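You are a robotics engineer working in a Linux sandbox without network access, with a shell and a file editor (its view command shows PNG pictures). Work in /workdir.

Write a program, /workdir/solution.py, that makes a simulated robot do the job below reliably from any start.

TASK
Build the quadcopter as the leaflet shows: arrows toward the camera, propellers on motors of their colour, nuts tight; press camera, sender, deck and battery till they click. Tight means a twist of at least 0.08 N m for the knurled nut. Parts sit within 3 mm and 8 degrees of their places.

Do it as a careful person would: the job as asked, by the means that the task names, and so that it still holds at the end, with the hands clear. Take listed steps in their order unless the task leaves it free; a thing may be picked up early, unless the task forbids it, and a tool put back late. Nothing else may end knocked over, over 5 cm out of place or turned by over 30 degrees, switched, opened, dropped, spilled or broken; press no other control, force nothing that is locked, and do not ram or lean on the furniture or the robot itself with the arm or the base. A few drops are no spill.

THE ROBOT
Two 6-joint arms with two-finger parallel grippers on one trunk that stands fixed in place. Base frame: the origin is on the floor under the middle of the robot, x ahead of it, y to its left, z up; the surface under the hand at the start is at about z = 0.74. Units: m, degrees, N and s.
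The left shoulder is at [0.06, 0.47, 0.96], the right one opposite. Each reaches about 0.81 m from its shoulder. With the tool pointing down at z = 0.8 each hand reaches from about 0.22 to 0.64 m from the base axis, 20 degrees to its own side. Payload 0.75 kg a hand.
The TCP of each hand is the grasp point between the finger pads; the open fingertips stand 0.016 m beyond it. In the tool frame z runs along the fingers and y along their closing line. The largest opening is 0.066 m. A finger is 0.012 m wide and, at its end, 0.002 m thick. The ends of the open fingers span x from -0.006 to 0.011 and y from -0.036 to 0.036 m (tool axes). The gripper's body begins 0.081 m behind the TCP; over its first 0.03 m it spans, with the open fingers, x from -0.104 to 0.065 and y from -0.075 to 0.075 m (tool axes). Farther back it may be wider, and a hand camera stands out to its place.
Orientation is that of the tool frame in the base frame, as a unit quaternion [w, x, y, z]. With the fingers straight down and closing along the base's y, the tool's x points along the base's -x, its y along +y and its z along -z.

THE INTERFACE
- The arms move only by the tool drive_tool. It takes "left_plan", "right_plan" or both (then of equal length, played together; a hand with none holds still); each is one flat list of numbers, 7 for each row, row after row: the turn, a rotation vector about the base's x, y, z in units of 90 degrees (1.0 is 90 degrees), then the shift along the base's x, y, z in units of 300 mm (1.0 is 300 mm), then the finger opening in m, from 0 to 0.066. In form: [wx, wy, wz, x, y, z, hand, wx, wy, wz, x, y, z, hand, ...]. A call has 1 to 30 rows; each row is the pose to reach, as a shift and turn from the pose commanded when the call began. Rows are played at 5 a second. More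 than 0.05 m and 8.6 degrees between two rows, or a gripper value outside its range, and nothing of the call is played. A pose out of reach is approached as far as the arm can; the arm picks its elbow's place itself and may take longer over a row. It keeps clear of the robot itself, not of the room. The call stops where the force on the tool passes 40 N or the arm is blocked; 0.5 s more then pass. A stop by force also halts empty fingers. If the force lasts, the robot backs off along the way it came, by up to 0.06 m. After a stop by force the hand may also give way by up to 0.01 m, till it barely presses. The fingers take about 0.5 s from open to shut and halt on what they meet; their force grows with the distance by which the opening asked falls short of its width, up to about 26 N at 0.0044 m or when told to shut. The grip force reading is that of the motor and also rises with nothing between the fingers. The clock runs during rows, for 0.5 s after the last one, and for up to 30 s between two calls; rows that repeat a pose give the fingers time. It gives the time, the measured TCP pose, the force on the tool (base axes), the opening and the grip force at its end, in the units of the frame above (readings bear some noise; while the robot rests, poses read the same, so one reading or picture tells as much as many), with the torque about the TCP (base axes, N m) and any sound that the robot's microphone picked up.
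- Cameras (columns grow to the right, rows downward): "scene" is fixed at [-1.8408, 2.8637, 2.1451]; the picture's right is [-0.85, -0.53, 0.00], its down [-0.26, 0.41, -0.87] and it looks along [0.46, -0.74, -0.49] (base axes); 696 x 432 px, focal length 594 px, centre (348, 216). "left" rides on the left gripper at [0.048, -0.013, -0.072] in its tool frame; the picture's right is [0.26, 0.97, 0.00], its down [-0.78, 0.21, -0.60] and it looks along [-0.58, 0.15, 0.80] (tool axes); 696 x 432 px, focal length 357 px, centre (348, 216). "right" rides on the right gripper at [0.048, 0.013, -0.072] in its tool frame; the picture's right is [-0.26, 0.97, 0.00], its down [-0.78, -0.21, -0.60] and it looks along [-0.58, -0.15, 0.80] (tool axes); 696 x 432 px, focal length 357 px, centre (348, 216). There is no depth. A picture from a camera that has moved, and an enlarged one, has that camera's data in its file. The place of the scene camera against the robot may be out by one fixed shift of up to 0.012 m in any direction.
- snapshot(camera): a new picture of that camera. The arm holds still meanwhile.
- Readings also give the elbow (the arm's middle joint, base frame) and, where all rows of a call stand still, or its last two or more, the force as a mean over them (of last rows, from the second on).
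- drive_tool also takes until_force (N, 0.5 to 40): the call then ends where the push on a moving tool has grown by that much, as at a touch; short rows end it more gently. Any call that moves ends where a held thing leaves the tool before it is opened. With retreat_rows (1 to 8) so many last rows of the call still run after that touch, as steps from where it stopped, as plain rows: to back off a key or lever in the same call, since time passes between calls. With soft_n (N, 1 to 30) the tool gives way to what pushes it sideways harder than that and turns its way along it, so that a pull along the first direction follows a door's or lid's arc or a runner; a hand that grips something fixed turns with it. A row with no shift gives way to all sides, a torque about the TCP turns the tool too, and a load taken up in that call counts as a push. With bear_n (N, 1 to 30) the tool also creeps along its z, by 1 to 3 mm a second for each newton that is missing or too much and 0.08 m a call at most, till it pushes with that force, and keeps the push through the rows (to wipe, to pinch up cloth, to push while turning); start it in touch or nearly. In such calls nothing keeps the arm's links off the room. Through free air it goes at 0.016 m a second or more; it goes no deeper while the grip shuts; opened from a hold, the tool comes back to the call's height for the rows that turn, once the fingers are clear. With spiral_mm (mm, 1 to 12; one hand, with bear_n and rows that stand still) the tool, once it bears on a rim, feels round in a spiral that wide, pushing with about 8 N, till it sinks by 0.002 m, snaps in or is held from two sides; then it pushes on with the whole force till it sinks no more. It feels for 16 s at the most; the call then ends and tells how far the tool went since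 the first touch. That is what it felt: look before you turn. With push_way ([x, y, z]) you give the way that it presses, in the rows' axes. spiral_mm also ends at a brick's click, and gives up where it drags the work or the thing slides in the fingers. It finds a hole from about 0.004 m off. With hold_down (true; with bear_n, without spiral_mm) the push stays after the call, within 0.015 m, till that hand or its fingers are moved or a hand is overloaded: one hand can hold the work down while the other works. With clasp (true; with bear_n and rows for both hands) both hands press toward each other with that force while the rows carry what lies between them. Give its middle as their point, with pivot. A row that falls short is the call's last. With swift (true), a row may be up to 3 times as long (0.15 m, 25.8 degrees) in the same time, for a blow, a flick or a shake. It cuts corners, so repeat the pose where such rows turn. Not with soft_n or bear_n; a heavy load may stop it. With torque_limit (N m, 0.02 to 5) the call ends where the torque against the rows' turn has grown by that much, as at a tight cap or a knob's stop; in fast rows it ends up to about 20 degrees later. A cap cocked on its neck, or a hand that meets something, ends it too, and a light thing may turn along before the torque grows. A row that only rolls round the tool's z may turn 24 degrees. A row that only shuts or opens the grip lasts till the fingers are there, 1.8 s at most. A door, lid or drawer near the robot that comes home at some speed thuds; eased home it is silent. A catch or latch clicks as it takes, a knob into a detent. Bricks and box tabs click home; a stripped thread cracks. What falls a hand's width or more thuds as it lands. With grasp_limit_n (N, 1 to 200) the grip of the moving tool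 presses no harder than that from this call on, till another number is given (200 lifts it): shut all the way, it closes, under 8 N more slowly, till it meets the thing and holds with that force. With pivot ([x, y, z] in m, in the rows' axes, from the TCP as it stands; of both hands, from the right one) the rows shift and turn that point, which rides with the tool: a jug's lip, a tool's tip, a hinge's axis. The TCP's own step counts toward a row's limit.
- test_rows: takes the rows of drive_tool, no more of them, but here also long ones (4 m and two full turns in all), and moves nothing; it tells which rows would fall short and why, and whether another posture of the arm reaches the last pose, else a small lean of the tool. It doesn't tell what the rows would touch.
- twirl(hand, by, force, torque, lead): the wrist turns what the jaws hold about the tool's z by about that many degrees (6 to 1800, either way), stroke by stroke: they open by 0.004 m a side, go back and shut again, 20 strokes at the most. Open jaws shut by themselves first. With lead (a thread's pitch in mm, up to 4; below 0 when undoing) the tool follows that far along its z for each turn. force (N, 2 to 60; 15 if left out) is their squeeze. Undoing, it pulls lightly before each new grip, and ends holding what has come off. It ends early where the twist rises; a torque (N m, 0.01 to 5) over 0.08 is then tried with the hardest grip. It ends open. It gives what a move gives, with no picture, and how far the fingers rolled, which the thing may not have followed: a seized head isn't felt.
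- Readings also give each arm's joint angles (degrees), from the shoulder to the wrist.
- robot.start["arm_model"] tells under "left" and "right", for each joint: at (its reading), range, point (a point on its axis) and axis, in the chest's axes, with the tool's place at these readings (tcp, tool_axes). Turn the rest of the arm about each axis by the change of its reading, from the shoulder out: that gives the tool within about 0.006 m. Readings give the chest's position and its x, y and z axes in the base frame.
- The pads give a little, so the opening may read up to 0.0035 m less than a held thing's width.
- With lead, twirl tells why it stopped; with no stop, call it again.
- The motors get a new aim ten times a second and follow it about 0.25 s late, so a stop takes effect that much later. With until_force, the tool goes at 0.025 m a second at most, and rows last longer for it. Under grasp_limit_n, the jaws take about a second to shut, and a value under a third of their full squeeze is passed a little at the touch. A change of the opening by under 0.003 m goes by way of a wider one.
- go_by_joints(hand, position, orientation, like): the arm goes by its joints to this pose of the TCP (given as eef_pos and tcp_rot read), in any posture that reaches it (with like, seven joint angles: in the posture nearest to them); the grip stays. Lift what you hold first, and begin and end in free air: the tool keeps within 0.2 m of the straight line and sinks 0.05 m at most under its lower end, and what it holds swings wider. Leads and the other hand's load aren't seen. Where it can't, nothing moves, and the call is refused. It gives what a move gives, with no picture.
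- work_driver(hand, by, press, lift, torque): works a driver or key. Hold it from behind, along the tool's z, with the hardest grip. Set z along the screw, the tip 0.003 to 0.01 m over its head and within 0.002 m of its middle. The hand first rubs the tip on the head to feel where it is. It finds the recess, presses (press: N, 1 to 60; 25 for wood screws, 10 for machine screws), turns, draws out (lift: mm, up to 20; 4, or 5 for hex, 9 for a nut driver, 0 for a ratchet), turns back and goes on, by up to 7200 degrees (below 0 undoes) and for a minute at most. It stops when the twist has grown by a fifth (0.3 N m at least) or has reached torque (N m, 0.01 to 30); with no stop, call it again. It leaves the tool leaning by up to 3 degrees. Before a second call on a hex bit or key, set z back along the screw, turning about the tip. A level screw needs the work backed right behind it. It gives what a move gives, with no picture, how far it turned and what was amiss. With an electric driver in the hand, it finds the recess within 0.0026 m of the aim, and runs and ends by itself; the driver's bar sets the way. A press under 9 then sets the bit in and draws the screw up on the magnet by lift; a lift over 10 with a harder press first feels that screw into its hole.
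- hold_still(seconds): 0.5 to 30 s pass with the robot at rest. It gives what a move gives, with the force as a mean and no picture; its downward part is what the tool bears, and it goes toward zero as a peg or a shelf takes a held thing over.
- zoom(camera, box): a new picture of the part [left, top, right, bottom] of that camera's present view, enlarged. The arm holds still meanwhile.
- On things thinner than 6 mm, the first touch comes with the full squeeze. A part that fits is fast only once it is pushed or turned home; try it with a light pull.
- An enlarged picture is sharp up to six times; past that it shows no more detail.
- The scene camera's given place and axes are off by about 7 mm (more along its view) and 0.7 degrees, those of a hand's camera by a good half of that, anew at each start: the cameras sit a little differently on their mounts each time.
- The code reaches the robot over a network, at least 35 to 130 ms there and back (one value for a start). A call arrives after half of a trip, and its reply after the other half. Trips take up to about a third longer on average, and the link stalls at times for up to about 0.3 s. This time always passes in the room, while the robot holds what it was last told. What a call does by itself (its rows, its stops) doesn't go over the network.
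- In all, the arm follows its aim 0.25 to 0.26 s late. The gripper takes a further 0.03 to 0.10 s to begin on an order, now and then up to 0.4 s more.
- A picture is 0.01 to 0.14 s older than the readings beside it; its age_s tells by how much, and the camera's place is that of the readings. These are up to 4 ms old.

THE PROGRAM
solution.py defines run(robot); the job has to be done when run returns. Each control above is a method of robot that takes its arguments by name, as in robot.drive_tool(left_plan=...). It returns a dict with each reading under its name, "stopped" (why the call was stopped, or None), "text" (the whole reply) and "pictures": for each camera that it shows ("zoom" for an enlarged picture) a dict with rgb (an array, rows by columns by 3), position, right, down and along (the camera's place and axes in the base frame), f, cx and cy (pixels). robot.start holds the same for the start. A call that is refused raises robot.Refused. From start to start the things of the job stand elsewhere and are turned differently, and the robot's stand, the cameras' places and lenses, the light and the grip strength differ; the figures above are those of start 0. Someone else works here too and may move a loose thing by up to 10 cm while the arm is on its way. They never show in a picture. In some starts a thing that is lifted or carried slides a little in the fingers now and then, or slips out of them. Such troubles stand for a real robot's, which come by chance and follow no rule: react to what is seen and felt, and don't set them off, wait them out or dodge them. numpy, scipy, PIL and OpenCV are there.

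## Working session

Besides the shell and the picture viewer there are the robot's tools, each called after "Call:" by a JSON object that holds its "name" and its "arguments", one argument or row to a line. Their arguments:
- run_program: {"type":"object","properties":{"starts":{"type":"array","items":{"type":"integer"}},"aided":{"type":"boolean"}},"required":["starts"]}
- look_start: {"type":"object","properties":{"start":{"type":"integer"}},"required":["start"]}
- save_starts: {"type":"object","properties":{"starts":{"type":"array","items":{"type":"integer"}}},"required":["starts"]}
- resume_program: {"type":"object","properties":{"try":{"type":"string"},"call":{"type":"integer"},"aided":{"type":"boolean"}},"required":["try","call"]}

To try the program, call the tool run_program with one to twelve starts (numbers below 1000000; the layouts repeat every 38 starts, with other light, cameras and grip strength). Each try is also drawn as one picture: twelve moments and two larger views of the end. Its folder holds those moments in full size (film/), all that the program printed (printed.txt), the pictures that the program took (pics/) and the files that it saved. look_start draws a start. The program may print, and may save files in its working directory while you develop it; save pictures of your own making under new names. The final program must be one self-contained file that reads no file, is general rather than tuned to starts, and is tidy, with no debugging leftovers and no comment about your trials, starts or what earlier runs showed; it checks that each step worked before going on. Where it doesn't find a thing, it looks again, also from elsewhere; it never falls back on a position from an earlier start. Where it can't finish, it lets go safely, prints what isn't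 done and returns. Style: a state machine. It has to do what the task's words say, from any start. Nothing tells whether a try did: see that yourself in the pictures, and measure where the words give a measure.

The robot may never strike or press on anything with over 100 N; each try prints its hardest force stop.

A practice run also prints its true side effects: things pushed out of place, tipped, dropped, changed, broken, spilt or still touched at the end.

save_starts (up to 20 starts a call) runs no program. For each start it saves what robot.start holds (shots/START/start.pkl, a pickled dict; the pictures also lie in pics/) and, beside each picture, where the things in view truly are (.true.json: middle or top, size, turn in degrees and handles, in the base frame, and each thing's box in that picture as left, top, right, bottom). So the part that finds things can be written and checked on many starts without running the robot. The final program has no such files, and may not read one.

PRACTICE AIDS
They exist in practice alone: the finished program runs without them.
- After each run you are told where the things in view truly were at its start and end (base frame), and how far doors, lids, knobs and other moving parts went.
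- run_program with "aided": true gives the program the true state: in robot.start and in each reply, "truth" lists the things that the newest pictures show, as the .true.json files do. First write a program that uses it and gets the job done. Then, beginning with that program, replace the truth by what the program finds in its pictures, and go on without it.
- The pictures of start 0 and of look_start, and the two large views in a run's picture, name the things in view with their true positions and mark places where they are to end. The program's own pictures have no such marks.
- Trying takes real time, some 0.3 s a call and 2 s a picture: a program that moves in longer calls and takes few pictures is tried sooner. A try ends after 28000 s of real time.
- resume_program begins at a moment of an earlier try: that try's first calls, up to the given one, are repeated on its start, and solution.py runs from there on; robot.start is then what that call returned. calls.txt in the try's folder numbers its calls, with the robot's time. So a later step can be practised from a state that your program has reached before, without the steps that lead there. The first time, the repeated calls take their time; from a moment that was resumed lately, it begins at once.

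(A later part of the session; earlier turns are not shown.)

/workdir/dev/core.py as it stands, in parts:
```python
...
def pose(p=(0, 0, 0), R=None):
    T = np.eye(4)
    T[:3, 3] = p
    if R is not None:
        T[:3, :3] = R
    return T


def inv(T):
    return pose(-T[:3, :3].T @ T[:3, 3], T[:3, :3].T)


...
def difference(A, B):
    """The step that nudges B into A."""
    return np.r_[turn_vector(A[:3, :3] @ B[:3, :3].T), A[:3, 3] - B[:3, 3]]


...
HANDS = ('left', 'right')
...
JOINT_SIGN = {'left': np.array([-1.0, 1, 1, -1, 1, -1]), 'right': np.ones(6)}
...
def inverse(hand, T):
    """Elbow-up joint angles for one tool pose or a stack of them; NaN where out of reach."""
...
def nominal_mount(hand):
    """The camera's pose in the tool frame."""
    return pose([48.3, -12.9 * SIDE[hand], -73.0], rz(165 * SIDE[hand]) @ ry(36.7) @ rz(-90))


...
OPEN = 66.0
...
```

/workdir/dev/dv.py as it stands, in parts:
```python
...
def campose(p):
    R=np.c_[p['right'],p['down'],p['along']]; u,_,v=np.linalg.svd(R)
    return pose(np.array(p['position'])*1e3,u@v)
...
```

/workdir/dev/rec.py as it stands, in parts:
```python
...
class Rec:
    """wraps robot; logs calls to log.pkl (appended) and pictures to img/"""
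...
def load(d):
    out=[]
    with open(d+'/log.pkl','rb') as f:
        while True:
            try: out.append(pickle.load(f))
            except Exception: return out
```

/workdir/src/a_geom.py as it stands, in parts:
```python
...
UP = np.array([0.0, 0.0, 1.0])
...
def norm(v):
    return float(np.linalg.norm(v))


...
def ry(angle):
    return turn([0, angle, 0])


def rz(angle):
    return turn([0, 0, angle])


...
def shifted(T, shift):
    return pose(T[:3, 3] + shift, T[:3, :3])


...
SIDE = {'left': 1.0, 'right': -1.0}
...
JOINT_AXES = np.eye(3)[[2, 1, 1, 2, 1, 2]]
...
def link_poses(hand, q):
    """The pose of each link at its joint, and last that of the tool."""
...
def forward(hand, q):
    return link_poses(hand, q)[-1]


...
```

```bash
cd /workdir; cat dev/build.py dev/rec.py dev/dv.py dev/models.py dev/parts.py dev/mont.py; cat solution.py
```

```text
import glob,sys,os
src='\n\n'.join(open(f).read() for f in sorted(glob.glob('/workdir/src/*.py')))
open('/workdir/dev/core.py','w').write(src)
if len(sys.argv)>1:
    extra='' if sys.argv[1]=='final' else '\n\n'+open(sys.argv[1]).read()
    open('/workdir/solution.py','w').write(src+extra)
import pickle, time, cv2, numpy as np, os
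class Rec:
    """wraps robot; logs calls to log.pkl (appended) and pictures to img/"""
    def __init__(s,robot):
        s._r=robot; s.start=robot.start; s.Refused=robot.Refused; s._n=0; s._f=open('log.pkl','wb'); s._t=time.time(); s.tag=''
        os.makedirs('img',exist_ok=True); s._log('start',{},robot.start)
    def _log(s,name,kw,r):
        d={k:v for k,v in r.items() if k!='pictures'}
        d['pictures']={}
        for k,p in r.get('pictures',{}).items():
            fn=f'img/{s._n:04d}_{k}.jpg'; cv2.imwrite(fn,p['rgb'][...,::-1],[cv2.IMWRITE_JPEG_QUALITY,97,cv2.IMWRITE_JPEG_SAMPLING_FACTOR,cv2.IMWRITE_JPEG_SAMPLING_FACTOR_444])
            d['pictures'][k]={a:b for a,b in p.items() if a!='rgb'}; d['pictures'][k]['file']=os.path.abspath(fn)
        pickle.dump(dict(n=s._n,name=name,kw=kw,r=d,wall=time.time()-s._t,tag=s.tag),s._f); s._f.flush(); s._n+=1
    def __getattr__(s,name):
        f=getattr(s._r,name)
        def g(**kw):
            r=f(**kw); s._log(name,kw,r); return r
        return g
def load(d):
    out=[]
    with open(d+'/log.pkl','rb') as f:
        while True:
            try: out.append(pickle.load(f))
            except Exception: return out
import os
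os.environ['OPENBLAS_NUM_THREADS']='1'
import sys,time,pickle,json,glob
sys.path.insert(0,'/workdir/dev')
from core import *
from rec import load
np.set_printoptions(precision=2,suppress=True,linewidth=170)
def campose(p):
    R=np.c_[p['right'],p['down'],p['along']]; u,_,v=np.linalg.svd(R)
    return pose(np.array(p['position'])*1e3,u@v)
def pic(e):
    p=dict(list(e['r']['pictures'].values())[0]); p['rgb']=cv2.imread(p['file'])[...,::-1].copy(); return p
def shots(run,tags=None):
    """(entry, hand, last readings) for every picture"""
    last=None
    for e in load(run):
        if 'left_eef_pos' in e['r']: last=e['r']
        if e['name'] in('snapshot','zoom') and (tags is None or e['tag'] in tags): yield e,e['kw']['camera'],last
def truepose(t): return pose([t['centre'][0]*1e3,t['centre'][1]*1e3,t['foot_top_z'][0]*1e3],rz(t['yaw']))
def draw(view,items,k=2,crop=None,others=()):
    im=cv2.resize(np.clip(view.rgb,0,255).astype(np.uint8)[...,::-1],None,fx=k,fy=k,interpolation=cv2.INTER_CUBIC); allp=[]
    for shape,T in items:
        o=Outline(shape,T,view,others,most=3000)
        if len(o.points)<2: continue
        o.measure(T,3); m,w,_=o.residuals(T,0.8); P=(o.place(T)[0]+0.5)*k-0.5; allp.append(P)
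        for p,ww in zip(P,w/o.weight): cv2.circle(im,(int(p[0]*16),int(p[1]*16)),12,(255,255,0) if ww>0.3 else (255,0,255),-1,cv2.LINE_AA,4)
    if crop:
        P=np.concatenate(allp) if allp else np.array([[0,0],[696*k,432*k]]); c=(P.min(0)+P.max(0))/2; s=max(P.max(0)-P.min(0))*1.25+20
        A=np.array([[crop/s,0,crop/2-c[0]*crop/s],[0,crop/s,crop/2-c[1]*crop/s]]); im=cv2.warpAffine(im,A,(crop,crop),flags=cv2.INTER_AREA)
    return im
def sheet(ims,cols,out='/tmp/m.png'):
    ims=list(ims)
    while len(ims)%cols: ims.append(ims[0]*0)
    cv2.imwrite(out,np.vstack([np.hstack(ims[i:i+cols]) for i in range(0,len(ims),cols)]))
def label(im,t): cv2.putText(im,str(t),(2,12),0,0.42,(0,0,0),3); cv2.putText(im,str(t),(2,12),0,0.42,(255,255,255),1); return im
def ortho(view,T,z,half,k,grid=10,c=(0,0)):
    g=(np.arange(int(2*half*k))+0.5)/k-half; X,Y=np.meshgrid(g+c[0],-g+c[1])
    px,_=view.project(apply(T,np.stack([X,Y,X*0+z],-1)))
    im=np.clip(cv2.remap(view.rgb,px.astype(np.float32),None,cv2.INTER_CUBIC),0,255).astype(np.uint8)[...,::-1].copy()
    o=im.copy()
    for v in range(-200,201,grid):
        a=int((v-c[0]+half)*k); b=int((half-v+c[1])*k)
        cv2.line(o,(a,0),(a,9999),(255,255,0)); cv2.line(o,(0,b),(9999,b),(255,255,0))
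    im=cv2.addWeighted(im,0.7,o,0.3,0)
    for v in range(-200,201,grid):
        a=int((v-c[0]+half)*k); b=int((half-v+c[1])*k)
        cv2.putText(im,str(v),(a+1,10),0,0.35,(255,255,255)); cv2.putText(im,str(v),(0,b-1),0,0.35,(255,255,255))
    return im
from dv import *
S4=((-1,-1),(1,-1),(1,1),(-1,1))
FP=dict(mr=13.2,mr2=14.,mz=29.4,mz2=28.6,mlow=27.3,sq_r=8.89,sq_h=2.18,sq_g=2.18,pz=11.,px=23.64,py1=-51.63,py2=51.72,pfx=14.90,pfy=-76.16,prx=15.73,pry=75.24,aw=6.85,aw2=6.85,az=10.9,pad=15.19,cy=-63.52,cix=10.07,ciy=8.43,cw=2.24,cz=14.72,cz2=18.35,ky=63.46,kix=12.30,kiy=7.36,kw=2.10,kz=15.65,tip=-40.40,neck=-33.58,tail=-28.38,head=5.51,stem=1.95,
 sr=2.5,sz=46.,st=15.25,sth=28.5,str=1.5,dr=1.8,dx=17.,dy1=-45.,dy2=45.,dh=43.5,ck=8.4,ckw=2.2,ckx=10.1)
def frame(p,pins=True):
    g=type('P',(),p); s=[]
    o=[(g.pfx,g.pfy),(g.px,g.py1),(g.px,g.py2),(g.prx,g.pry),(-g.prx,g.pry),(-g.px,g.py2),(-g.px,g.py1),(-g.pfx,g.pfy)]
    s+=[prism(o,g.pz-.1,g.pz,DARK),prism(o,6,g.pz-.1,METAL,False)]
    for i,j in S4:
        x,y=81.32*i,81.32*j; A=pose(R=rz(np.degrees(np.arctan2(j,i)))); o=[(20,g.aw),(20,-g.aw),(105,-g.aw2),(105,g.aw2)]; c=BLUE if i==j else GREEN
        s+=[prism(o,g.az-.1,g.az,DARK,T=A),prism(o,6,g.az-.1,METAL,False,T=A),rod(x,y,g.pad,g.az-.1,g.az,DARK),rod(x,y,g.pad,6,g.az-.1,METAL,False),rod(x,y,g.mr2,g.az,g.mlow,METAL,False),rod(x,y,g.mr2,g.mlow,g.mz2,c),rod(x,y,g.mr,g.mz2-.5,g.mz,c),rod(x,y,g.sr,g.mz,g.sz,METAL,pins)]
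        s+=[box(g.sq_r,0,g.sq_h,g.sq_g,g.mz-.5,g.mz+.02,DARK,T=pose([x,y,0],rz(60*k))) for k in range(6)]
        s+=[rod(g.st*i,g.st*j,g.str,g.pz,g.sth,METAL,pins),rod(g.dx*i,g.dy1 if j<0 else g.dy2,g.dr,g.pz,g.dh,METAL,pins)]
    for i in(-1,1):
        s+=[box(i*(g.cix+g.cw/2),g.cy,g.cw/2,g.ciy,g.pz,g.cz,ORANGE),box(i*(g.ckx+g.ckw/2),g.cy,g.ckw/2,g.ck,g.cz-.2,g.cz2,ORANGE),box(0,g.cy+i*(g.ciy+g.cw/2),g.cix+g.cw,g.cw/2,g.pz,g.cz,ORANGE)]
        s+=[box(i*(g.kix+g.kw/2),g.ky,g.kw/2,g.kiy,g.pz,g.kz,GREY),box(0,g.ky+i*(g.kiy+g.kw/2),g.kix+g.kw,g.kw/2,g.pz,g.kz,GREY)]
    return Shape(s+arrow(g.tip,g.neck,g.tail,g.head,g.stem,g.pz))
GP=dict(x0=-6.,x1=6.,sl0=-0.36,sl1=0.33,inn=0.09,t=2.,out=0.38,gap=0.)
def finger(p,side,grow=0.,traced=True,L=45.):
    g=type('P',(),p)
    return Hull([[x,side*y,16-d+(grow if d==0 else 0)] for d in(0,L) for x in(g.x0+g.sl0*d-grow,g.x1+g.sl1*d+grow) for y in(g.gap+g.inn*d-grow,g.gap+g.t+g.out*d+grow)],DARK,traced)
def mounts(run):
    out={}; S=Shape(finger_solids(66,0,40,True)+finger_solids(66,-.01)); cov=spread(.3,.3,4,4); I=np.eye(4)
    for h in HANDS:
        p=dict(load(run)[0]['r']['pictures'][h]); p['rgb']=cv2.imread(p['file'])[...,::-1].copy(); v=View(p,nominal_mount(h),white_balance([p['rgb']]))
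        out[h]=inv(refine(S,sweep(S,[shifted(I,v.T[:3,2]*d) for d in(-6,0,6)],v,cov,10)[0][1],[v],I,cov,rounds=((14,7,3),(6,3,1.5),(3,1.2,.8))).T)@nominal_mount(h)
    return out
def cov_(M,Tc,w): return [(Shape(finger_solids(w,0.8)),Tc@inv(M))]
def gains(run):
    L=list(shots(run)); return {h:white_balance([pic(e)['rgb'] for e,hh,r in L if hh==h][:12] or [np.zeros((9,9,3))]) for h in HANDS}
def ba(build,p,free,obs,sched,prior=2.0,psd={}):
    """obs: list of dict(v or vs,args,T,T0,cov)"""
    p=dict(p); p0=dict(p); n=len(free); pr=np.array([psd.get(k,prior) for k in free])
    for reach,width in sched:
        cache={}
        H=np.diag(1/pr**2); b=np.array([p0[k]-p[k] for k in free])/pr**2; Q=[]
        for o in obs:
            vs=o.get('vs') or [o['v']]; args=o.get('args',[()]*len(vs))
            for a in args:
                if a not in cache: cache[a]=build(p,*a),[build({**p,k:p[k]+1e-6},*a) for k in free]
            f=refine([cache[a][0] for a in args],o['T'],vs,o['T0'],o['cov'],o.get('others',()),rounds=((reach,width*1.3,width),)); o['T']=T=f.T; o['q']=f.quality; Q.append(f.quality)
            if not f.outlines: continue
            rows=[]
            for ol in f.outlines:
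                S,Ss=cache[args[vs.index(ol.view)]]
                m,w,J=ol.residuals(T,width); eye=apply(inv(T),ol.view.eye); E0=S.edges(eye)[0][:,0]
                Jp=np.zeros((len(m),n))
                for i,s in enumerate(Ss):
                    E=s.edges(eye)[0][:,0]
                    if len(E)==len(E0) and np.abs(E-E0).max()<1e-2: Jp[:,i]=(((E-E0)[ol.index]/1e-6)@T[:3,:3].T*J[:,3:]).sum(1)
                rows.append((m,w,J,Jp))
            m,w,J,Jp=map(np.concatenate,zip(*rows))
            w=w/width**2; K=np.linalg.inv(o['cov']); A=J.T@(J*w[:,None])+K; B=J.T@(Jp*w[:,None]); 
            H+=Jp.T@(Jp*w[:,None])-B.T@np.linalg.solve(A,B); b+=Jp.T@(w*m)-B.T@np.linalg.solve(A,J.T@(w*m)+K@difference(o['T0'],T))
        d=np.linalg.solve(H,b)
        for i,k in enumerate(free): p[k]+=d[i]*1.2
    sd=np.sqrt(np.diag(np.linalg.inv(H)))
    print('q',np.percentile(Q,[0,25,50,100])); print(','.join(f'{k}={p[k]:.{3 if pr[i]<.3 else 2}f}'+('?' if sd[i]>0.1*pr[i] else '') for i,k in enumerate(free)))
    return p
from models import *
def ns(p): return type('P',(),p)
def red(p):
    g=ns(p); s=[box(0,0,22,g.hy,g.z0,g.z1,RED),box(0,0,g.sx,g.sy,g.z1,g.sz,RED)]+arrow(g.tip,g.neck,g.tail,g.head,g.stem,g.sz)
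    for i,j in S4: s+=[rod(g.st*i,g.st*j,g.gr,0,g.gz,DARK),hole(g.st*i,g.st*j,g.hr,g.gz)]
    for i in(-1,1):
        s+=[box(i*g.px,g.py,g.pw,g.ph,g.z1-.3,g.z1+.1,METAL)]+[box(i*g.fx,k*g.fy,g.fw,g.fh,g.z1-.3,g.fz,DARK) for k in(-1,0,1)]
    return Shape(s)
def spacer(p):
    g=ns(p); return Shape([box(0,0,19,g.hy,0,g.z1,ORANGE),hole(0,0,g.R,g.z1)]+[hole(g.st*i,g.st*j,g.hr,g.z1) for i,j in S4])
def blue(p):
    g=ns(p); s=[box(0,0,19,g.hy,g.z0,g.z1,BLUE),box(0,0,g.cw,g.cw,g.z1,g.cz,DARK,T=pose([0,g.cy,0],rz(45))),box(g.wx,g.wy,g.ww,g.wh,g.z1,g.wz,WHITE),box(g.ux,g.uy,g.uw,g.uh,g.z1,g.uz,METAL)]+arrow(g.tip,g.neck,g.tail,g.head,g.stem,g.z1)
    for i,j in S4: s+=[rod(g.st*i,g.st*j,g.gr,0,g.gz,YELLOW),hole(g.st*i,g.st*j,g.hr,g.gz)]
    return Shape(s)
def camera(p):
    g=ns(p); A=pose([0,0,g.lz],rx(90))
    return Shape([box(0,0,9.5,g.hy,0,g.hz,WHITE),rod(0,0,g.r1,g.hy,g.l1,DARK,T=A),rod(0,0,g.r2,g.l1,g.l2,DARK,T=A)])
def sender(p):
    g=ns(p); return Shape([box(0,0,12,g.hy,0,g.hz,METAL),rod(0,0,g.nr,g.hz,g.nz,METAL),rod(0,0,g.sr,g.nz,g.c0,DARK),rod(0,0,g.cr,g.c0,g.c1,RED),rod(0,0,g.cr2,g.c1-1,g.c2,RED)])
def deck(p):
    g=ns(p); s=[box(0,(g.y1+g.y0)/2,22,(g.y1-g.y0)/2,0,g.z1,DARK)]+[hole(g.dx*i,g.dy*j+g.oy,g.hr,g.z1) for i,j in S4]
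    for i in(-1,1): s+=[box(i*(g.ix+g.w/2),0,g.w/2,g.iy,g.z1,g.z2,ORANGE),box(0,i*(g.iy+g.w/2),g.ix+g.w,g.w/2,g.z1,g.z2,ORANGE)]
    return Shape(s)
def battery(p):
    g=ns(p); c=g.c
    return Shape([Hull([[i*(g.hx-a),j*(36-b),g.hz+k*(g.hz-d)] for i,j in S4 for k in(-1,1) for a,b,d in((0,c,c),(c,0,c),(c,c,0))],YELLOW),box(0,-35.8,g.pw,.5,g.p0,g.p1,DARK)])
def prop(p,m=BLUE):
    g=ns(p); s=[rod(0,0,g.r,0,g.hz,m),hole(0,0,g.hr,g.hz)]; way=1 if m==BLUE else -1
    X=(6,12,20,30,42,54,60,63.3)
    sec=[[[x,way*p[f'a{i}'],g.bz+p[f'h{i}']],[x,-way*p[f'b{i}'],g.bz-p[f'k{i}']]] for i,x in enumerate(X)]
    for R in(rz(0),rz(180)):
        for a,b in zip(sec,sec[1:]):
            c=np.array(a+b); s.append(Hull(np.r_[c+[0,0,.2],c-[0,0,.2]]@R.T,m))
    return Shape(s)
def nut(p):
    g=ns(p); return Shape([rod(0,0,8.3,0,g.hz,METAL),hole(0,0,g.hr,g.hz)])
PP=dict(r=6.5,hz=8.,hr=2.8,bz=4.)
for i,(a,h) in enumerate(zip((2.5,3.5,6,7,6.5,5,3.3,1),(1.5,2,2.6,2.6,2,1.2,.7,.2))): PP.update({f'a{i}':a,f'b{i}':a,f'h{i}':h,f'k{i}':h})
P={'red power board':(red,dict(hy=21.,z0=1.5,z1=3.1,sx=11.,sy=13.,sz=5.,tip=-8.,neck=-1.,tail=6.5,head=6.,stem=2.,st=15.25,gr=3.2,gz=6.,hr=2.,px=5.,py=18.,pw=3.5,ph=2.5,fx=17.5,fy=7.,fw=2.5,fh=2.6,fz=4.),0),
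'orange stack spacer':(spacer,dict(hy=19.,z1=5.,R=11.,st=15.25,hr=2.),0),
'blue flight board':(blue,dict(hy=19.,z0=1.5,z1=3.1,cw=5.,cz=4.,cy=5.,wx=-15.5,wy=0.,ww=2.3,wh=6.5,wz=5.5,ux=15.,uy=0.,uw=3.5,uh=4.5,uz=5.5,tip=-14.5,neck=-7.5,tail=-2.,head=5.5,stem=2.,st=15.25,gr=3.2,gz=5.,hr=2.),0),
'white flight camera':(camera,dict(hy=8.,hz=20.,lz=11.,r1=5.5,l1=12.,r2=7.,l2=18.),5),
'silver video sender':(sender,dict(hy=7.,hz=14.,nr=3.,nz=19.,sr=1.5,c0=35.,cr=5.5,c1=42.5,cr2=4.3,c2=44.),0),
'top deck':(deck,dict(y0=-58.,y1=50.,z1=3.,dx=17.,dy=45.,oy=0.,hr=2.5,ix=18.,iy=36.5,w=3.,z2=12.),4),
'yellow flight battery':(battery,dict(hx=17.5,hz=15.,c=1.5,pw=7.,p0=16.,p1=24.),0),
'blue propeller':(prop,PP,0),'knurled nut':(nut,dict(hz=12.,hr=2.6),0)}
import sys,cv2,numpy as np
# mont.py out cols scale rot files...
out,cols,sc,rot=sys.argv[1],int(sys.argv[2]),float(sys.argv[3]),int(sys.argv[4])
ims=[]
for f in sys.argv[5:]:
    im=cv2.imread(f)
    if rot: im=im[::-1,::-1].copy()
    im=cv2.resize(im,(int(696*sc),int(432*sc)),interpolation=cv2.INTER_AREA)
    cv2.putText(im,f.split('/')[-1][:-4],(2,12),0,0.4,(255,255,0),1)
    ims.append(im)
while len(ims)%cols: ims.append(ims[0]*0)
cv2.imwrite(out,np.vstack([np.hstack(ims[i:i+cols]) for i in range(0,len(ims),cols)]))
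import numpy as np, time, os, sys
sys.path.insert(0,'/workdir/dev')
from kin import *
from rec import Rec
def proj(c,P):
    d=np.asarray(P)-c['position']; z=d@c['along']
    return np.array([c['cx']+c['f']*(d@c['right'])/z,c['cy']+c['f']*(d@c['down'])/z])
def zoom(robot,cam,u,v,k):
    w,h=696/k,432/k
    l=int(np.clip(u-w/2,0,696-w)); t=int(np.clip(v-h/2,0,432-h))
    return robot.zoom(camera=cam,box=[l,t,int(l+w),int(t+h)])
def run(robot):
    robot=Rec(robot); t0=time.time()
    rng=np.random.default_rng(0)
    TR=robot.start['truth']
    fr=[t for t in TR if 'frame' in t['name']][0]; F=np.array(fr['centre'])
    cur={}
    def go(h,p,R):
        try:
            r=robot.go_by_joints(hand=h,position=[float(x) for x in p],orientation=quat(R)); cur[h]=(np.array(p,float),R); return r
        except robot.Refused as e: return None
    def step(h,p,R,w=0.066,n=1,**kw):
        p0,R0=cur[h]; rv=Rot.from_matrix(R@R0.T).as_rotvec()/(np.pi/2); d=(np.array(p)-p0)/0.3
        rows=[]
        for i in range(1,n+1): rows+=[*(rv*i/n),*(d*i/n),w]
        cur[h]=(np.array(p,float),R)
        return robot.drive_tool(**{h+'_plan':[float(x) for x in rows]},**kw)
    def ok(h,p,R):
        q=ik(h,p,R)
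        return not(q is None or (q<LO+5).any() or (q>HI-5).any() or q[2]<25)
    go('left',[0.33,0.45,1.05],down(0,0)); go('right',[0.33,-0.45,1.05],down(0,0))
    def views(h,P,name,k,n=4,dist=0.17):
        sg=1 if h=='left' else -1; robot.tag=name
        for yaw in np.linspace(-135,135,n):
          for tr in range(200):
            R=down(yaw+rng.uniform(-30,30),rng.uniform(-10,25))
            v=R@np.array([-0.5,0.13*sg,0.856]); c=np.array(P)-v*(dist+rng.uniform(0,0.06)); p=c-R@np.array([0.048,-0.013*sg,-0.072])
            if not ok(h,p,R) or p[2]<0.83 or (p-0.15*R[:,2])[0]>0.56: continue
            if go(h,p,R):
                robot.snapshot(camera=h); zoom(robot,h,348,180,k); break
    if fr['yaw']==76:
        for t in TR:
            if t['name'] in('orange stack spacer','blue flight board','white flight camera','silver video sender'): views('left',t['centre'],t['name'],2.5,3)
            if t['name'] in('top deck','yellow flight battery'): views('left',t['centre'],t['name'],1.6,4)
        views('left',[0.36,0.265,0.754],'red power board',2.5,3)
        go('left',[0.33,0.45,1.05],down(0,0))
        views('right',[0.371, -0.297, 0.756],'blue propeller',2,4)
        views('right',[0.437, -0.301, 0.756],'green propeller',2,3)
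        views('right',[0.353, -0.096, 0.746],'knurled nut',3,3)
    if fr['yaw']==-95:
        A=rz(np.radians(-95))
        for nm,l in (('front',[0,-0.055,0]),('rear',[0,0.055,0]),('mid',[0,0,0]),('motor',[0.081,0.081,0]),('motor',[0.081,-0.081,0])):
            views('right',F+A@l,nm,2,5)
        go('right',[0.33,-0.45,1.05],down(0,0))
        robot.tag='grip'
        go('left',[0.35,0.2,0.98],down(-90,55))
        for yaw in (0,90,180):
            go('right',[0.35,-0.05,0.95],down(yaw,0))
            for w in (0.066,0.0):
                step('right',*cur['right'],w); c=robot.snapshot(camera='left')['pictures']['left']; zoom(robot,'left',*proj(c,[0.35,-0.05,0.98]),2.5)
        go('right',[0.35,-0.3,0.95],down(0,0))
        robot.tag='fingers'
        for w in (0.0,0.01,0.02,0.035,0.05,0.066):
            step('right',*cur['right'],w); robot.snapshot(camera='right')
    if fr['yaw']==-89:
        for h,p,R in (('right',[0.42,-0.05,0.86],down(40,0)),('right',[0.4,-0.3,0.85],down(-40,0)),('left',[0.42,-0.08,0.86],down(-55,25))):
            go(h,p,R); robot.tag='fric'; q0=ik(h,p,R); q=q0.copy(); d=np.ones(6)
            for i in range(110):
                flip=rng.random(6)<0.15; flip|=(q-q0)*d>2; d=np.where(flip,-d,d)
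                q=q+d*(np.exp(rng.uniform(np.log(0.04),np.log(0.8),6))+flip*np.array([.4,1.2,.6,.6,.4,.4]))
                step(h,*fk(h,q))
            robot.tag=''; go(h,[0.33,0.45*(1 if h=='left' else -1),1.05],down(0,0))
        robot.tag='carry'; h='right'; R=down(0,0)
        go(h,F+[0,0,0.1],R); step(h,[F[0],F[1],0.77],R,0.066,10); robot.snapshot(camera=h)
        r=step(h,*cur[h],0.0,1); print(r['right_width'],r['right_eef_pos'],r['right_contact_force'],r['right_grasp_force'])
        r=step(h,[F[0],F[1],0.81],R,0.0,10); robot.snapshot(camera=h);print(r['right_width'],r['right_eef_pos'],r['right_contact_force'])
        R=down(80,0)
        r=step(h,[0.39,-0.075,0.81],R,0.0,15); robot.snapshot(camera=h)
        r=step(h,[0.39,-0.075,0.77],R,0.0,10); step(h,*cur[h],0.066); step(h,[0.39,-0.075,0.9],R,0.066,6); robot.snapshot(camera=h)
    print(time.time()-t0)
```

View /workdir/start0/pics/000_scene.png

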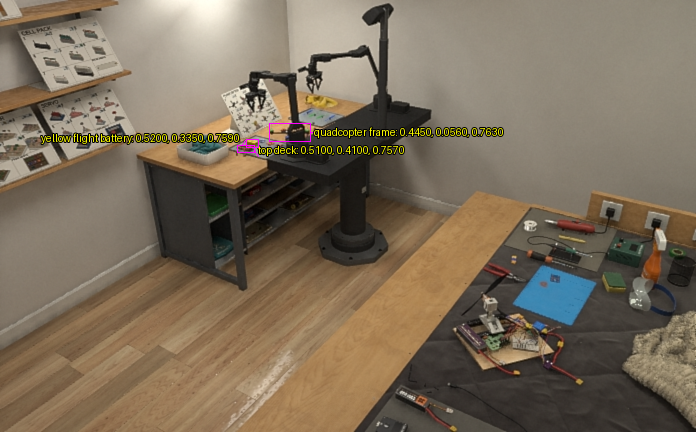

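View /workdir/start0/pics/000_right.png

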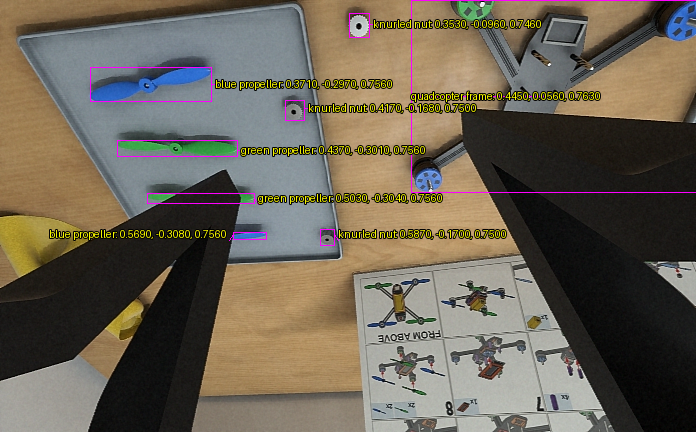

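```bash
cd /workdir; cat > /tmp/t.py <<'E'
import sys; sys.path.insert(0,'/workdir/dev')
from dv import *
np.set_printoptions(precision=6)
L=load('runs/008_start23')
for e in L[5:7]:
    r=e['r']; print(e['name'],{k:v for k,v in r.items() if k.startswith('right') or k in('time','stopped','chest position','chest axes')})
print(L[6]['r']['text'])
print([k for k in L[0]['r']])
for e in L:
    if e['name']=='snapshot': print(e['r']); break
for s in (0,1,2,3,17):
    S=pickle.load(open(f'shots/{s}/start.pkl','rb')); print(S['chest position'],S['chest axes'],S['pictures']['left']['f'],S['pictures']['right']['f'])
    for h in HANDS:
        T=pose(np.array(S[h+'_eef_pos'])*1e3,Rotation.from_quat(np.roll(S[h+'_tcp_rot'],-1)).as_matrix())
        print(np.round(difference(inv(T)@campose(S['pictures'][h]),nominal_mount(h)),2), np.round(inverse(h,T)-np.array(S[h+'_joint angles'])[[0,1,3,4,5,6]]*JOINT_SIGN[h],2))
E
python /tmp/t.py
```

```text
drive_tool {'stopped': None, 'time': 7.0, 'right_eef_pos': [0.4193, -0.0534, 0.8524], 'right_tcp_rot': [-0.005, -0.345, 0.939, -0.015], 'right_contact_force': [2.8, 3.3, -1.8], 'right_wrist_torque': [-0.06, 0.03, 0.01], 'right_width': 0.066, 'right_grasp_force': 0.1, 'right_joint angles': [49.7, 47.8, 0.0, 54.9, -1.2, 78.8, 9.5], 'right_elbow': [0.2299, -0.27, 1.1179], "right joints allow a turn about the tool's z of": [160.0, -180.0], 'chest position': [0.0, -0.0, 0.96], 'chest axes': [[1.0, 0.0, 0.0], [0.0, 1.0, 0.0], [0.0, 0.0, 1.0]]}
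drive_tool {'stopped': None, 'time': 7.8, 'right_eef_pos': [0.4173, -0.0519, 0.8526], 'right_tcp_rot': [-0.005, -0.345, 0.938, -0.016], 'right_contact_force': [0.9, 1.5, -2.4], 'right_wrist_torque': [0.1, -0.03, -0.01], 'right_width': 0.066, 'right_grasp_force': 0.0, 'right_joint angles': [49.9, 47.7, 0.0, 54.9, -1.3, 78.8, 9.8], 'right_elbow': [0.229, -0.2689, 1.1181], "right joints allow a turn about the tool's z of": [160.0, -180.0], 'chest position': [0.0, -0.0, 0.96], 'chest axes': [[1.0, 0.0, 0.0], [0.0, 1.0, 0.0], [0.0, 0.0, 1.0]]}
time: 7.8
left_eef_pos: [0.3311, 0.4499, 1.0445]
left_tcp_rot: [-0.008, 0.0, 1.0, 0.002]
left_contact_force: [2.7, -1.2, -0.1]
left_wrist_torque: [0.04, -0.11, 0.01]
left_width: 0.066
left_grasp_force: 0.0
left_joint angles: [4.4, -15.8, 0.0, 109.7, -0.1, 87.0, 4.3]
left_elbow: [0.0358, 0.4721, 1.2649]
right_eef_pos: [0.4173, -0.0519, 0.8526]
right_tcp_rot: [-0.005, -0.345, 0.938, -0.016]
right_contact_force: [0.9, 1.5, -2.4]
right_wrist_torque: [0.1, -0.03, -0.01]
right_width: 0.066
right_grasp_force: 0.0
right_joint angles: [49.9, 47.7, 0.0, 54.9, -1.3, 78.8, 9.8]
right_elbow: [0.229, -0.2689, 1.1181]
right joints allow a turn about the tool's z of: [160.0, -180.0]
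chest position: [0.0, -0.0, 0.96]
chest axes: [[1.0, 0.0, 0.0], [0.0, 1.0, 0.0], [0.0, 0.0, 1.0]]
['stopped', 'text', 'time', 'left_eef_pos', 'left_tcp_rot', 'left_contact_force', 'left_wrist_torque', 'left_width', 'left_grasp_force', 'left_joint angles', 'left_elbow', 'right_eef_pos', 'right_tcp_rot', 'right_contact_force', 'right_wrist_torque', 'right_width', 'right_grasp_force', 'right_joint angles', 'right_elbow', 'chest position', 'chest axes', 'truth', 'arm_model', 'pictures']
{'stopped': None, 'text': 'taken', 'taken': '', 'truth': [{'name': 'quadcopter frame', 'centre': [0.418, -0.026, 0.763], 'size': [0.193, 0.193, 0.047], 'yaw': -89.0, 'tilt': 0, 'foot_top_z': [0.74, 0.787]}, {'name': 'red power board', 'centre': [0.35, 0.22, 0.754], 'size': [0.044, 0.042, 0.006], 'yaw': -2.0, 'tilt': 0, 'foot_top_z': [0.751, 0.757]}, {'name': 'orange stack spacer', 'centre': [0.42, 0.217, 0.753], 'size': [0.038, 0.038, 0.005], 'yaw': -92.0, 'tilt': 0, 'foot_top_z': [0.751, 0.756]}, {'name': 'blue flight board', 'centre': [0.49, 0.215, 0.754], 'size': [0.038, 0.038, 0.006], 'yaw': -92.0, 'tilt': 0, 'foot_top_z': [0.751, 0.757]}, {'name': 'purple standoff', 'centre': [0.315, 0.309, 0.758], 'size': [0.01, 0.01, 0.028], 'yaw': 35.0, 'tilt': 0, 'foot_top_z': [0.744, 0.772]}, {'name': 'purple standoff', 'centre': [0.412, 0.106, 0.754], 'size': [0.01, 0.01, 0.028], 'yaw': -134.0, 'tilt': 0, 'foot_top_z': [0.74, 0.768]}, {'name': 'purple standoff', 'centre': [0.578, 0.241, 0.758], 'size': [0.01, 0.01, 0.028], 'yaw': -153.0, 'tilt': 0, 'foot_top_z': [0.744, 0.772]}, {'name': 'blue propeller', 'centre': [0.349, -0.326, 0.756], 'size': [0.127, 0.014, 0.008], 'yaw': -87.0, 'tilt': 0, 'foot_top_z': [0.752, 0.76]}, {'name': 'green propeller', 'centre': [0.481, -0.333, 0.756], 'size': [0.127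, 0.014, 0.008], 'yaw': -98.0, 'tilt': 0, 'foot_top_z': [0.752, 0.76]}, {'name': 'blue propeller', 'centre': [0.547, -0.337, 0.756], 'size': [0.127, 0.014, 0.008], 'yaw': -89.0, 'tilt': 0, 'foot_top_z': [0.752, 0.76]}, {'name': 'green propeller', 'centre': [0.415, -0.33, 0.756], 'size': [0.127, 0.014, 0.008], 'yaw': -100.0, 'tilt': 0, 'foot_top_z': [0.752, 0.76]}, {'name': 'white flight camera', 'centre': [0.544, 0.208, 0.754], 'size': [0.019, 0.026, 0.02], 'yaw': -154.0, 'tilt': 0, 'foot_top_z': [0.744, 0.764]}, {'name': 'silver video sender', 'centre': [0.547, 0.002, 0.762], 'size': [0.024, 0.014, 0.044], 'yaw': -15.0, 'tilt': 0, 'foot_top_z': [0.74, 0.784]}, {'name': 'top deck', 'centre': [0.506, 0.359, 0.757], 'size': [0.044, 0.108, 0.012], 'yaw': -92.0, 'tilt': 0, 'foot_top_z': [0.751, 0.763]}, {'name': 'yellow flight battery', 'centre': [0.513, 0.284, 0.759], 'size': [0.035, 0.072, 0.03], 'yaw': -92.0, 'tilt': 0, 'foot_top_z': [0.744, 0.774]}, {'name': 'knurled nut', 'centre': [0.603, -0.074, 0.746], 'size': [0.017, 0.017, 0.012], 'yaw': -82.0, 'tilt': 0, 'foot_top_z': [0.74, 0.752]}], 'pictures': {'right': {'position': array([ 0.3686, -0.0138,  0.8419]), 'right': array([ 0.2584,  0.966 , -0.0101]), 'down': array([ 0.7793, -0.2021,  0.5931]), 'along': array([ 0.5709, -0.1611, -0.805 ]), 'f': 357.0, 'cx': 348.0, 'cy': 216.0, 'age_s': 0.041, 'file': '/workdir/runs/008_start23/img/0341_right.jpg'}}}
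[-0.0, 0.0001, 0.9598] [[1.0, 0.0, 0.0], [0.0, 1.0, 0.0], [0.0, 0.0, 1.0]] 357.0 357.0
[-0.02  0.01  0.15  0.7  -0.1   0.13] [-0.   -0.01 -0.04  0.   -0.01  0.01]
[-0.02 -0.03 -0.14  0.13 -0.39 -0.18] [-0.02  0.01 -0.05  0.04  0.    0.05]
[-0.0001, 0.0001, 0.9598] [[1.0, 0.0, 0.0], [0.0, 1.0, 0.0], [0.0, 0.0, 1.0]] 357.0 357.0
[-0.05  0.18  0.08  0.15 -0.46 -0.01] [-0.07 -0.02 -0.01  0.04 -0.08 -0.03]
[-0.02  0.15 -0.15 -0.17 -0.1  -0.23] [-0.04 -0.01  0.03 -0.02 -0.09 -0.07]
[0.0002, 0.0002, 0.9598] [[1.0, 0.0, 0.0], [0.0, 1.0, 0.0], [0.0, 0.0, 1.0]] 357.0 357.0
[ 0.03 -0.07  0.22 -0.45  0.49 -0.03] [-0.02  0.01 -0.11  0.03  0.08 -0.07]
[-0.04 -0.   -0.15  0.11 -0.3  -0.68] [ 0.01  0.01  0.06 -0.07 -0.04  0.11]
[0.0001, 0.0, 0.9599] [[1.0, 0.0, 0.0], [0.0, 1.0, 0.0], [0.0, 0.0, 1.0]] 357.0 357.0
[ 0.01  0.18  0.16 -0.35 -0.26 -0.31] [ 0.03 -0.03  0.03 -0.01 -0.11 -0.03]
[-0.06  0.16 -0.16  0.04  0.17 -0.41] [-0.    0.07 -0.04 -0.07 -0.08  0.03]
[0.0, 0.0001, 0.96] [[1.0, 0.0, 0.0], [0.0, 1.0, 0.0], [0.0, 0.0, 1.0]] 357.0 357.0
[-0.08  0.1   0.19  0.59  0.13 -0.29] [-0.02 -0.08  0.1   0.08 -0.16 -0.07]
[-0.04  0.17 -0.14 -0.01  0.   -0.52] [-0.02 -0.11  0.1  -0.03 -0.24  0.07]
```

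```bash
cd /workdir; cat >> src/a_geom.py <<'E'


def jacobian(hand, q, point):
    """The turn of the tool and the shift of a point that rides with it, per degree of each joint."""
    links = np.array(link_poses(hand, q)[:6])
    axes = np.einsum('nij,nj->ni', links[:, :3, :3], JOINT_AXES)
    return np.c_[axes, np.radians(np.cross(axes, point - links[:, :3, 3]))].T


def slack(hand, q):
    """How far each joint sags under gravity, and how far friction keeps it behind its aim."""
    links = np.array(link_poses(hand, q))
    joints = links[:, :3, 3]
    middles = np.r_[(joints[:5] + joints[1:6]) / 2, joints[5:6]]
    weights = 9.81e-3 * np.array([0, 0.8, 0.35, 0.4, 0.15, 0.8])
    load = np.array([links[i, :3, :3] @ JOINT_AXES[i]
                     @ np.cross(UP, weights[i:] @ (middles[i:] - joints[i])) for i in range(6)])
    return (load * [0, 0.141, 0.107, 0.7, 0.3, 0],
            np.array([0.1, 0.33 + 0.064 * load[1], 0.44, 0.17, 0.22, 0.22]))
E
cat > src/e_arm.py <<'E'
# ---------------------------------------------------------------------------- one arm

class Arm:
    """Drives one arm by its joints, against their sag, friction and zero offsets."""

    def __init__(self, robot, hand):
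        self.robot, self.hand = robot, hand
        self.offsets, self.mount, self.gain = np.zeros(6), nominal_mount(hand), np.ones(3)
        self.way, self.bias = np.zeros(6), np.zeros(6)
        self.opening = OPEN
        self.read(robot.start)
        self.aim = self.q.copy()
        self.goal = self.q.copy()

    def read(self, reply):
        hand = self.hand
        q = np.array(reply[hand + '_joint angles'])[[0, 1, 3, 4, 5, 6]] * JOINT_SIGN[hand]
        place = forward(hand, q)[:3, 3]
        J = jacobian(hand, q, place)[3:]
        miss = 1e3 * np.array(reply[hand + '_eef_pos']) - place
        self.q = q + J.T @ np.linalg.solve(J @ J.T + 12 * np.eye(3), miss)
        self.width = 1e3 * reply[hand + '_width']
        self.force = np.array(reply[hand + '_contact_force'])
        self.text, self.stopped = reply['text'], reply['stopped']

    @property
    def tool(self):
        return forward(self.hand, self.q + self.offsets)

    def joints_for(self, T):
        return inverse(self.hand, T) - self.offsets

    def aim_for(self, q, way):
        sag, band = slack(self.hand, q)
        return q - sag - self.bias + way * band

    def play(self, aims, openings=None, **options):
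        """Plays joint aims as rows; False if the call was stopped."""
        openings = [self.opening] * len(aims) if openings is None else openings
        for first in range(0, len(aims), 30):
            start, rows = forward(self.hand, self.aim), []
            for aim, opening in list(zip(aims, openings))[first:first + 30]:
                step = difference(forward(self.hand, aim), start)
                rows += [*step[:3] / 90, *step[3:] / 300, opening / 1e3]
                self.aim, self.opening = aim, opening
            self.read(self.robot.drive_tool(**{self.hand + '_plan': [float(v) for v in rows]},
                                            **options))
            if self.stopped:
                self.aim = self.q.copy()
                return False
        return True

    def follow(self, path, pace=40.0, opening=None, free=True, **options):
        """Goes through joint poses at pace mm a row. A free move also teaches the joints' bias."""
        aims, last, aim = [], self.q if free else self.goal, self.aim
        for q in path:
            self.way = np.where(np.abs(q - last) > 0.02, np.sign(q - last), 0.5 * self.way)
            new = self.aim_for(q, self.way)
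            step = difference(forward(self.hand, new), forward(self.hand, aim))
            shift = norm(forward(self.hand, q)[:3, 3] - forward(self.hand, last)[:3, 3])
            count = 1 + int(max(shift / pace, norm(step[3:]) / 42, norm(step[:3]) / 7.5))
            aims += [aim + (new - aim) * (k + 1) / count for k in range(count)]
            last, aim = q, new
        self.goal = last
        done = self.play(aims, None if opening is None else [opening] * len(aims), **options)
        if done and free:
            self.bias = self.bias + self.q - last
        return done

    def jump(self, T):
        """Goes to a pose in free air by the robot's own joint move, which also resets the aim."""
        q = self.joints_for(T)
        self.way, self.bias = np.sign(q - self.q), np.zeros(6)
        aim = self.aim_for(q, self.way)
        T = forward(self.hand, aim)
        turned = np.roll(Rotation.from_matrix(T[:3, :3]).as_quat(), 1)
        self.read(self.robot.go_by_joints(hand=self.hand, position=(T[:3, 3] / 1e3).tolist(),
                                          orientation=turned.tolist()))
        self.aim, self.goal = aim, q
E
cat > /tmp/x1.py <<'E'
import sys,time
sys.path.insert(0,'/workdir/dev')
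from rec import Rec
np.set_printoptions(precision=2,suppress=True,linewidth=170)
def run(robot):
    robot=Rec(robot); rng=np.random.default_rng(1)
    yaw=[t for t in robot.start['truth'] if 'frame' in t['name']][0]['yaw']
    mode={76:'all',-95:'wrist',-89:'dither'}[yaw]
    for h,T in (('right',pose([420,-80,860],rz(40)@ry(180))),('left',pose([420,-50,860],rz(-55)@ry(180-20))),('left',pose([400,300,860],rz(30)@ry(180)))):
        a=Arm(robot,h); a.jump(T); print(h,'jump err',difference(a.tool,T))
        for k in range(2): a.follow([a.joints_for(T)]); print(difference(a.tool,T))
        robot.tag=mode
        for trial in range(12):
            G=shifted(T,np.r_[rng.normal(0,1.2,2),0]); errs=[]
            for it in range(6):
                e=difference(G,a.tool); errs.append(norm(e[3:5]))
                if errs[-1]<0.2: break
                if mode=='all': a.follow([a.joints_for(G)])
                elif mode=='wrist':
                    J=jacobian(h,a.q,a.tool[:3,3])[2:5,3:]; e[2]*=abs(e[2])>.3
                    a.follow([a.q+np.r_[0,0,0,np.linalg.solve(J,e[2:5])]])
                else:
                    q=a.joints_for(G); a.way=np.zeros(6)
                    a.play([a.aim_for(q,w) for w in (1.6,-1.45,1.3,-1.15,1,-.85,.7,0)]); a.bias=a.bias+(a.q-q)*.7
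            print(np.array(errs),'z',round(e[5],1))
        robot.tag='down'
        for trial in range(3):
            T0=a.tool
            for dz in (-3,-6,-15,-30,-15,0):
                G=shifted(T0,[0,0,dz]); a.follow([a.joints_for(G)],pace=4); print(dz,difference(a.tool,G)[3:],end=' ')
            print()
        a.jump(pose([330,450*SIDE[h],1050],ry(180)))
E
python dev/build.py /tmp/x1.py
```

```text
(no output)
```

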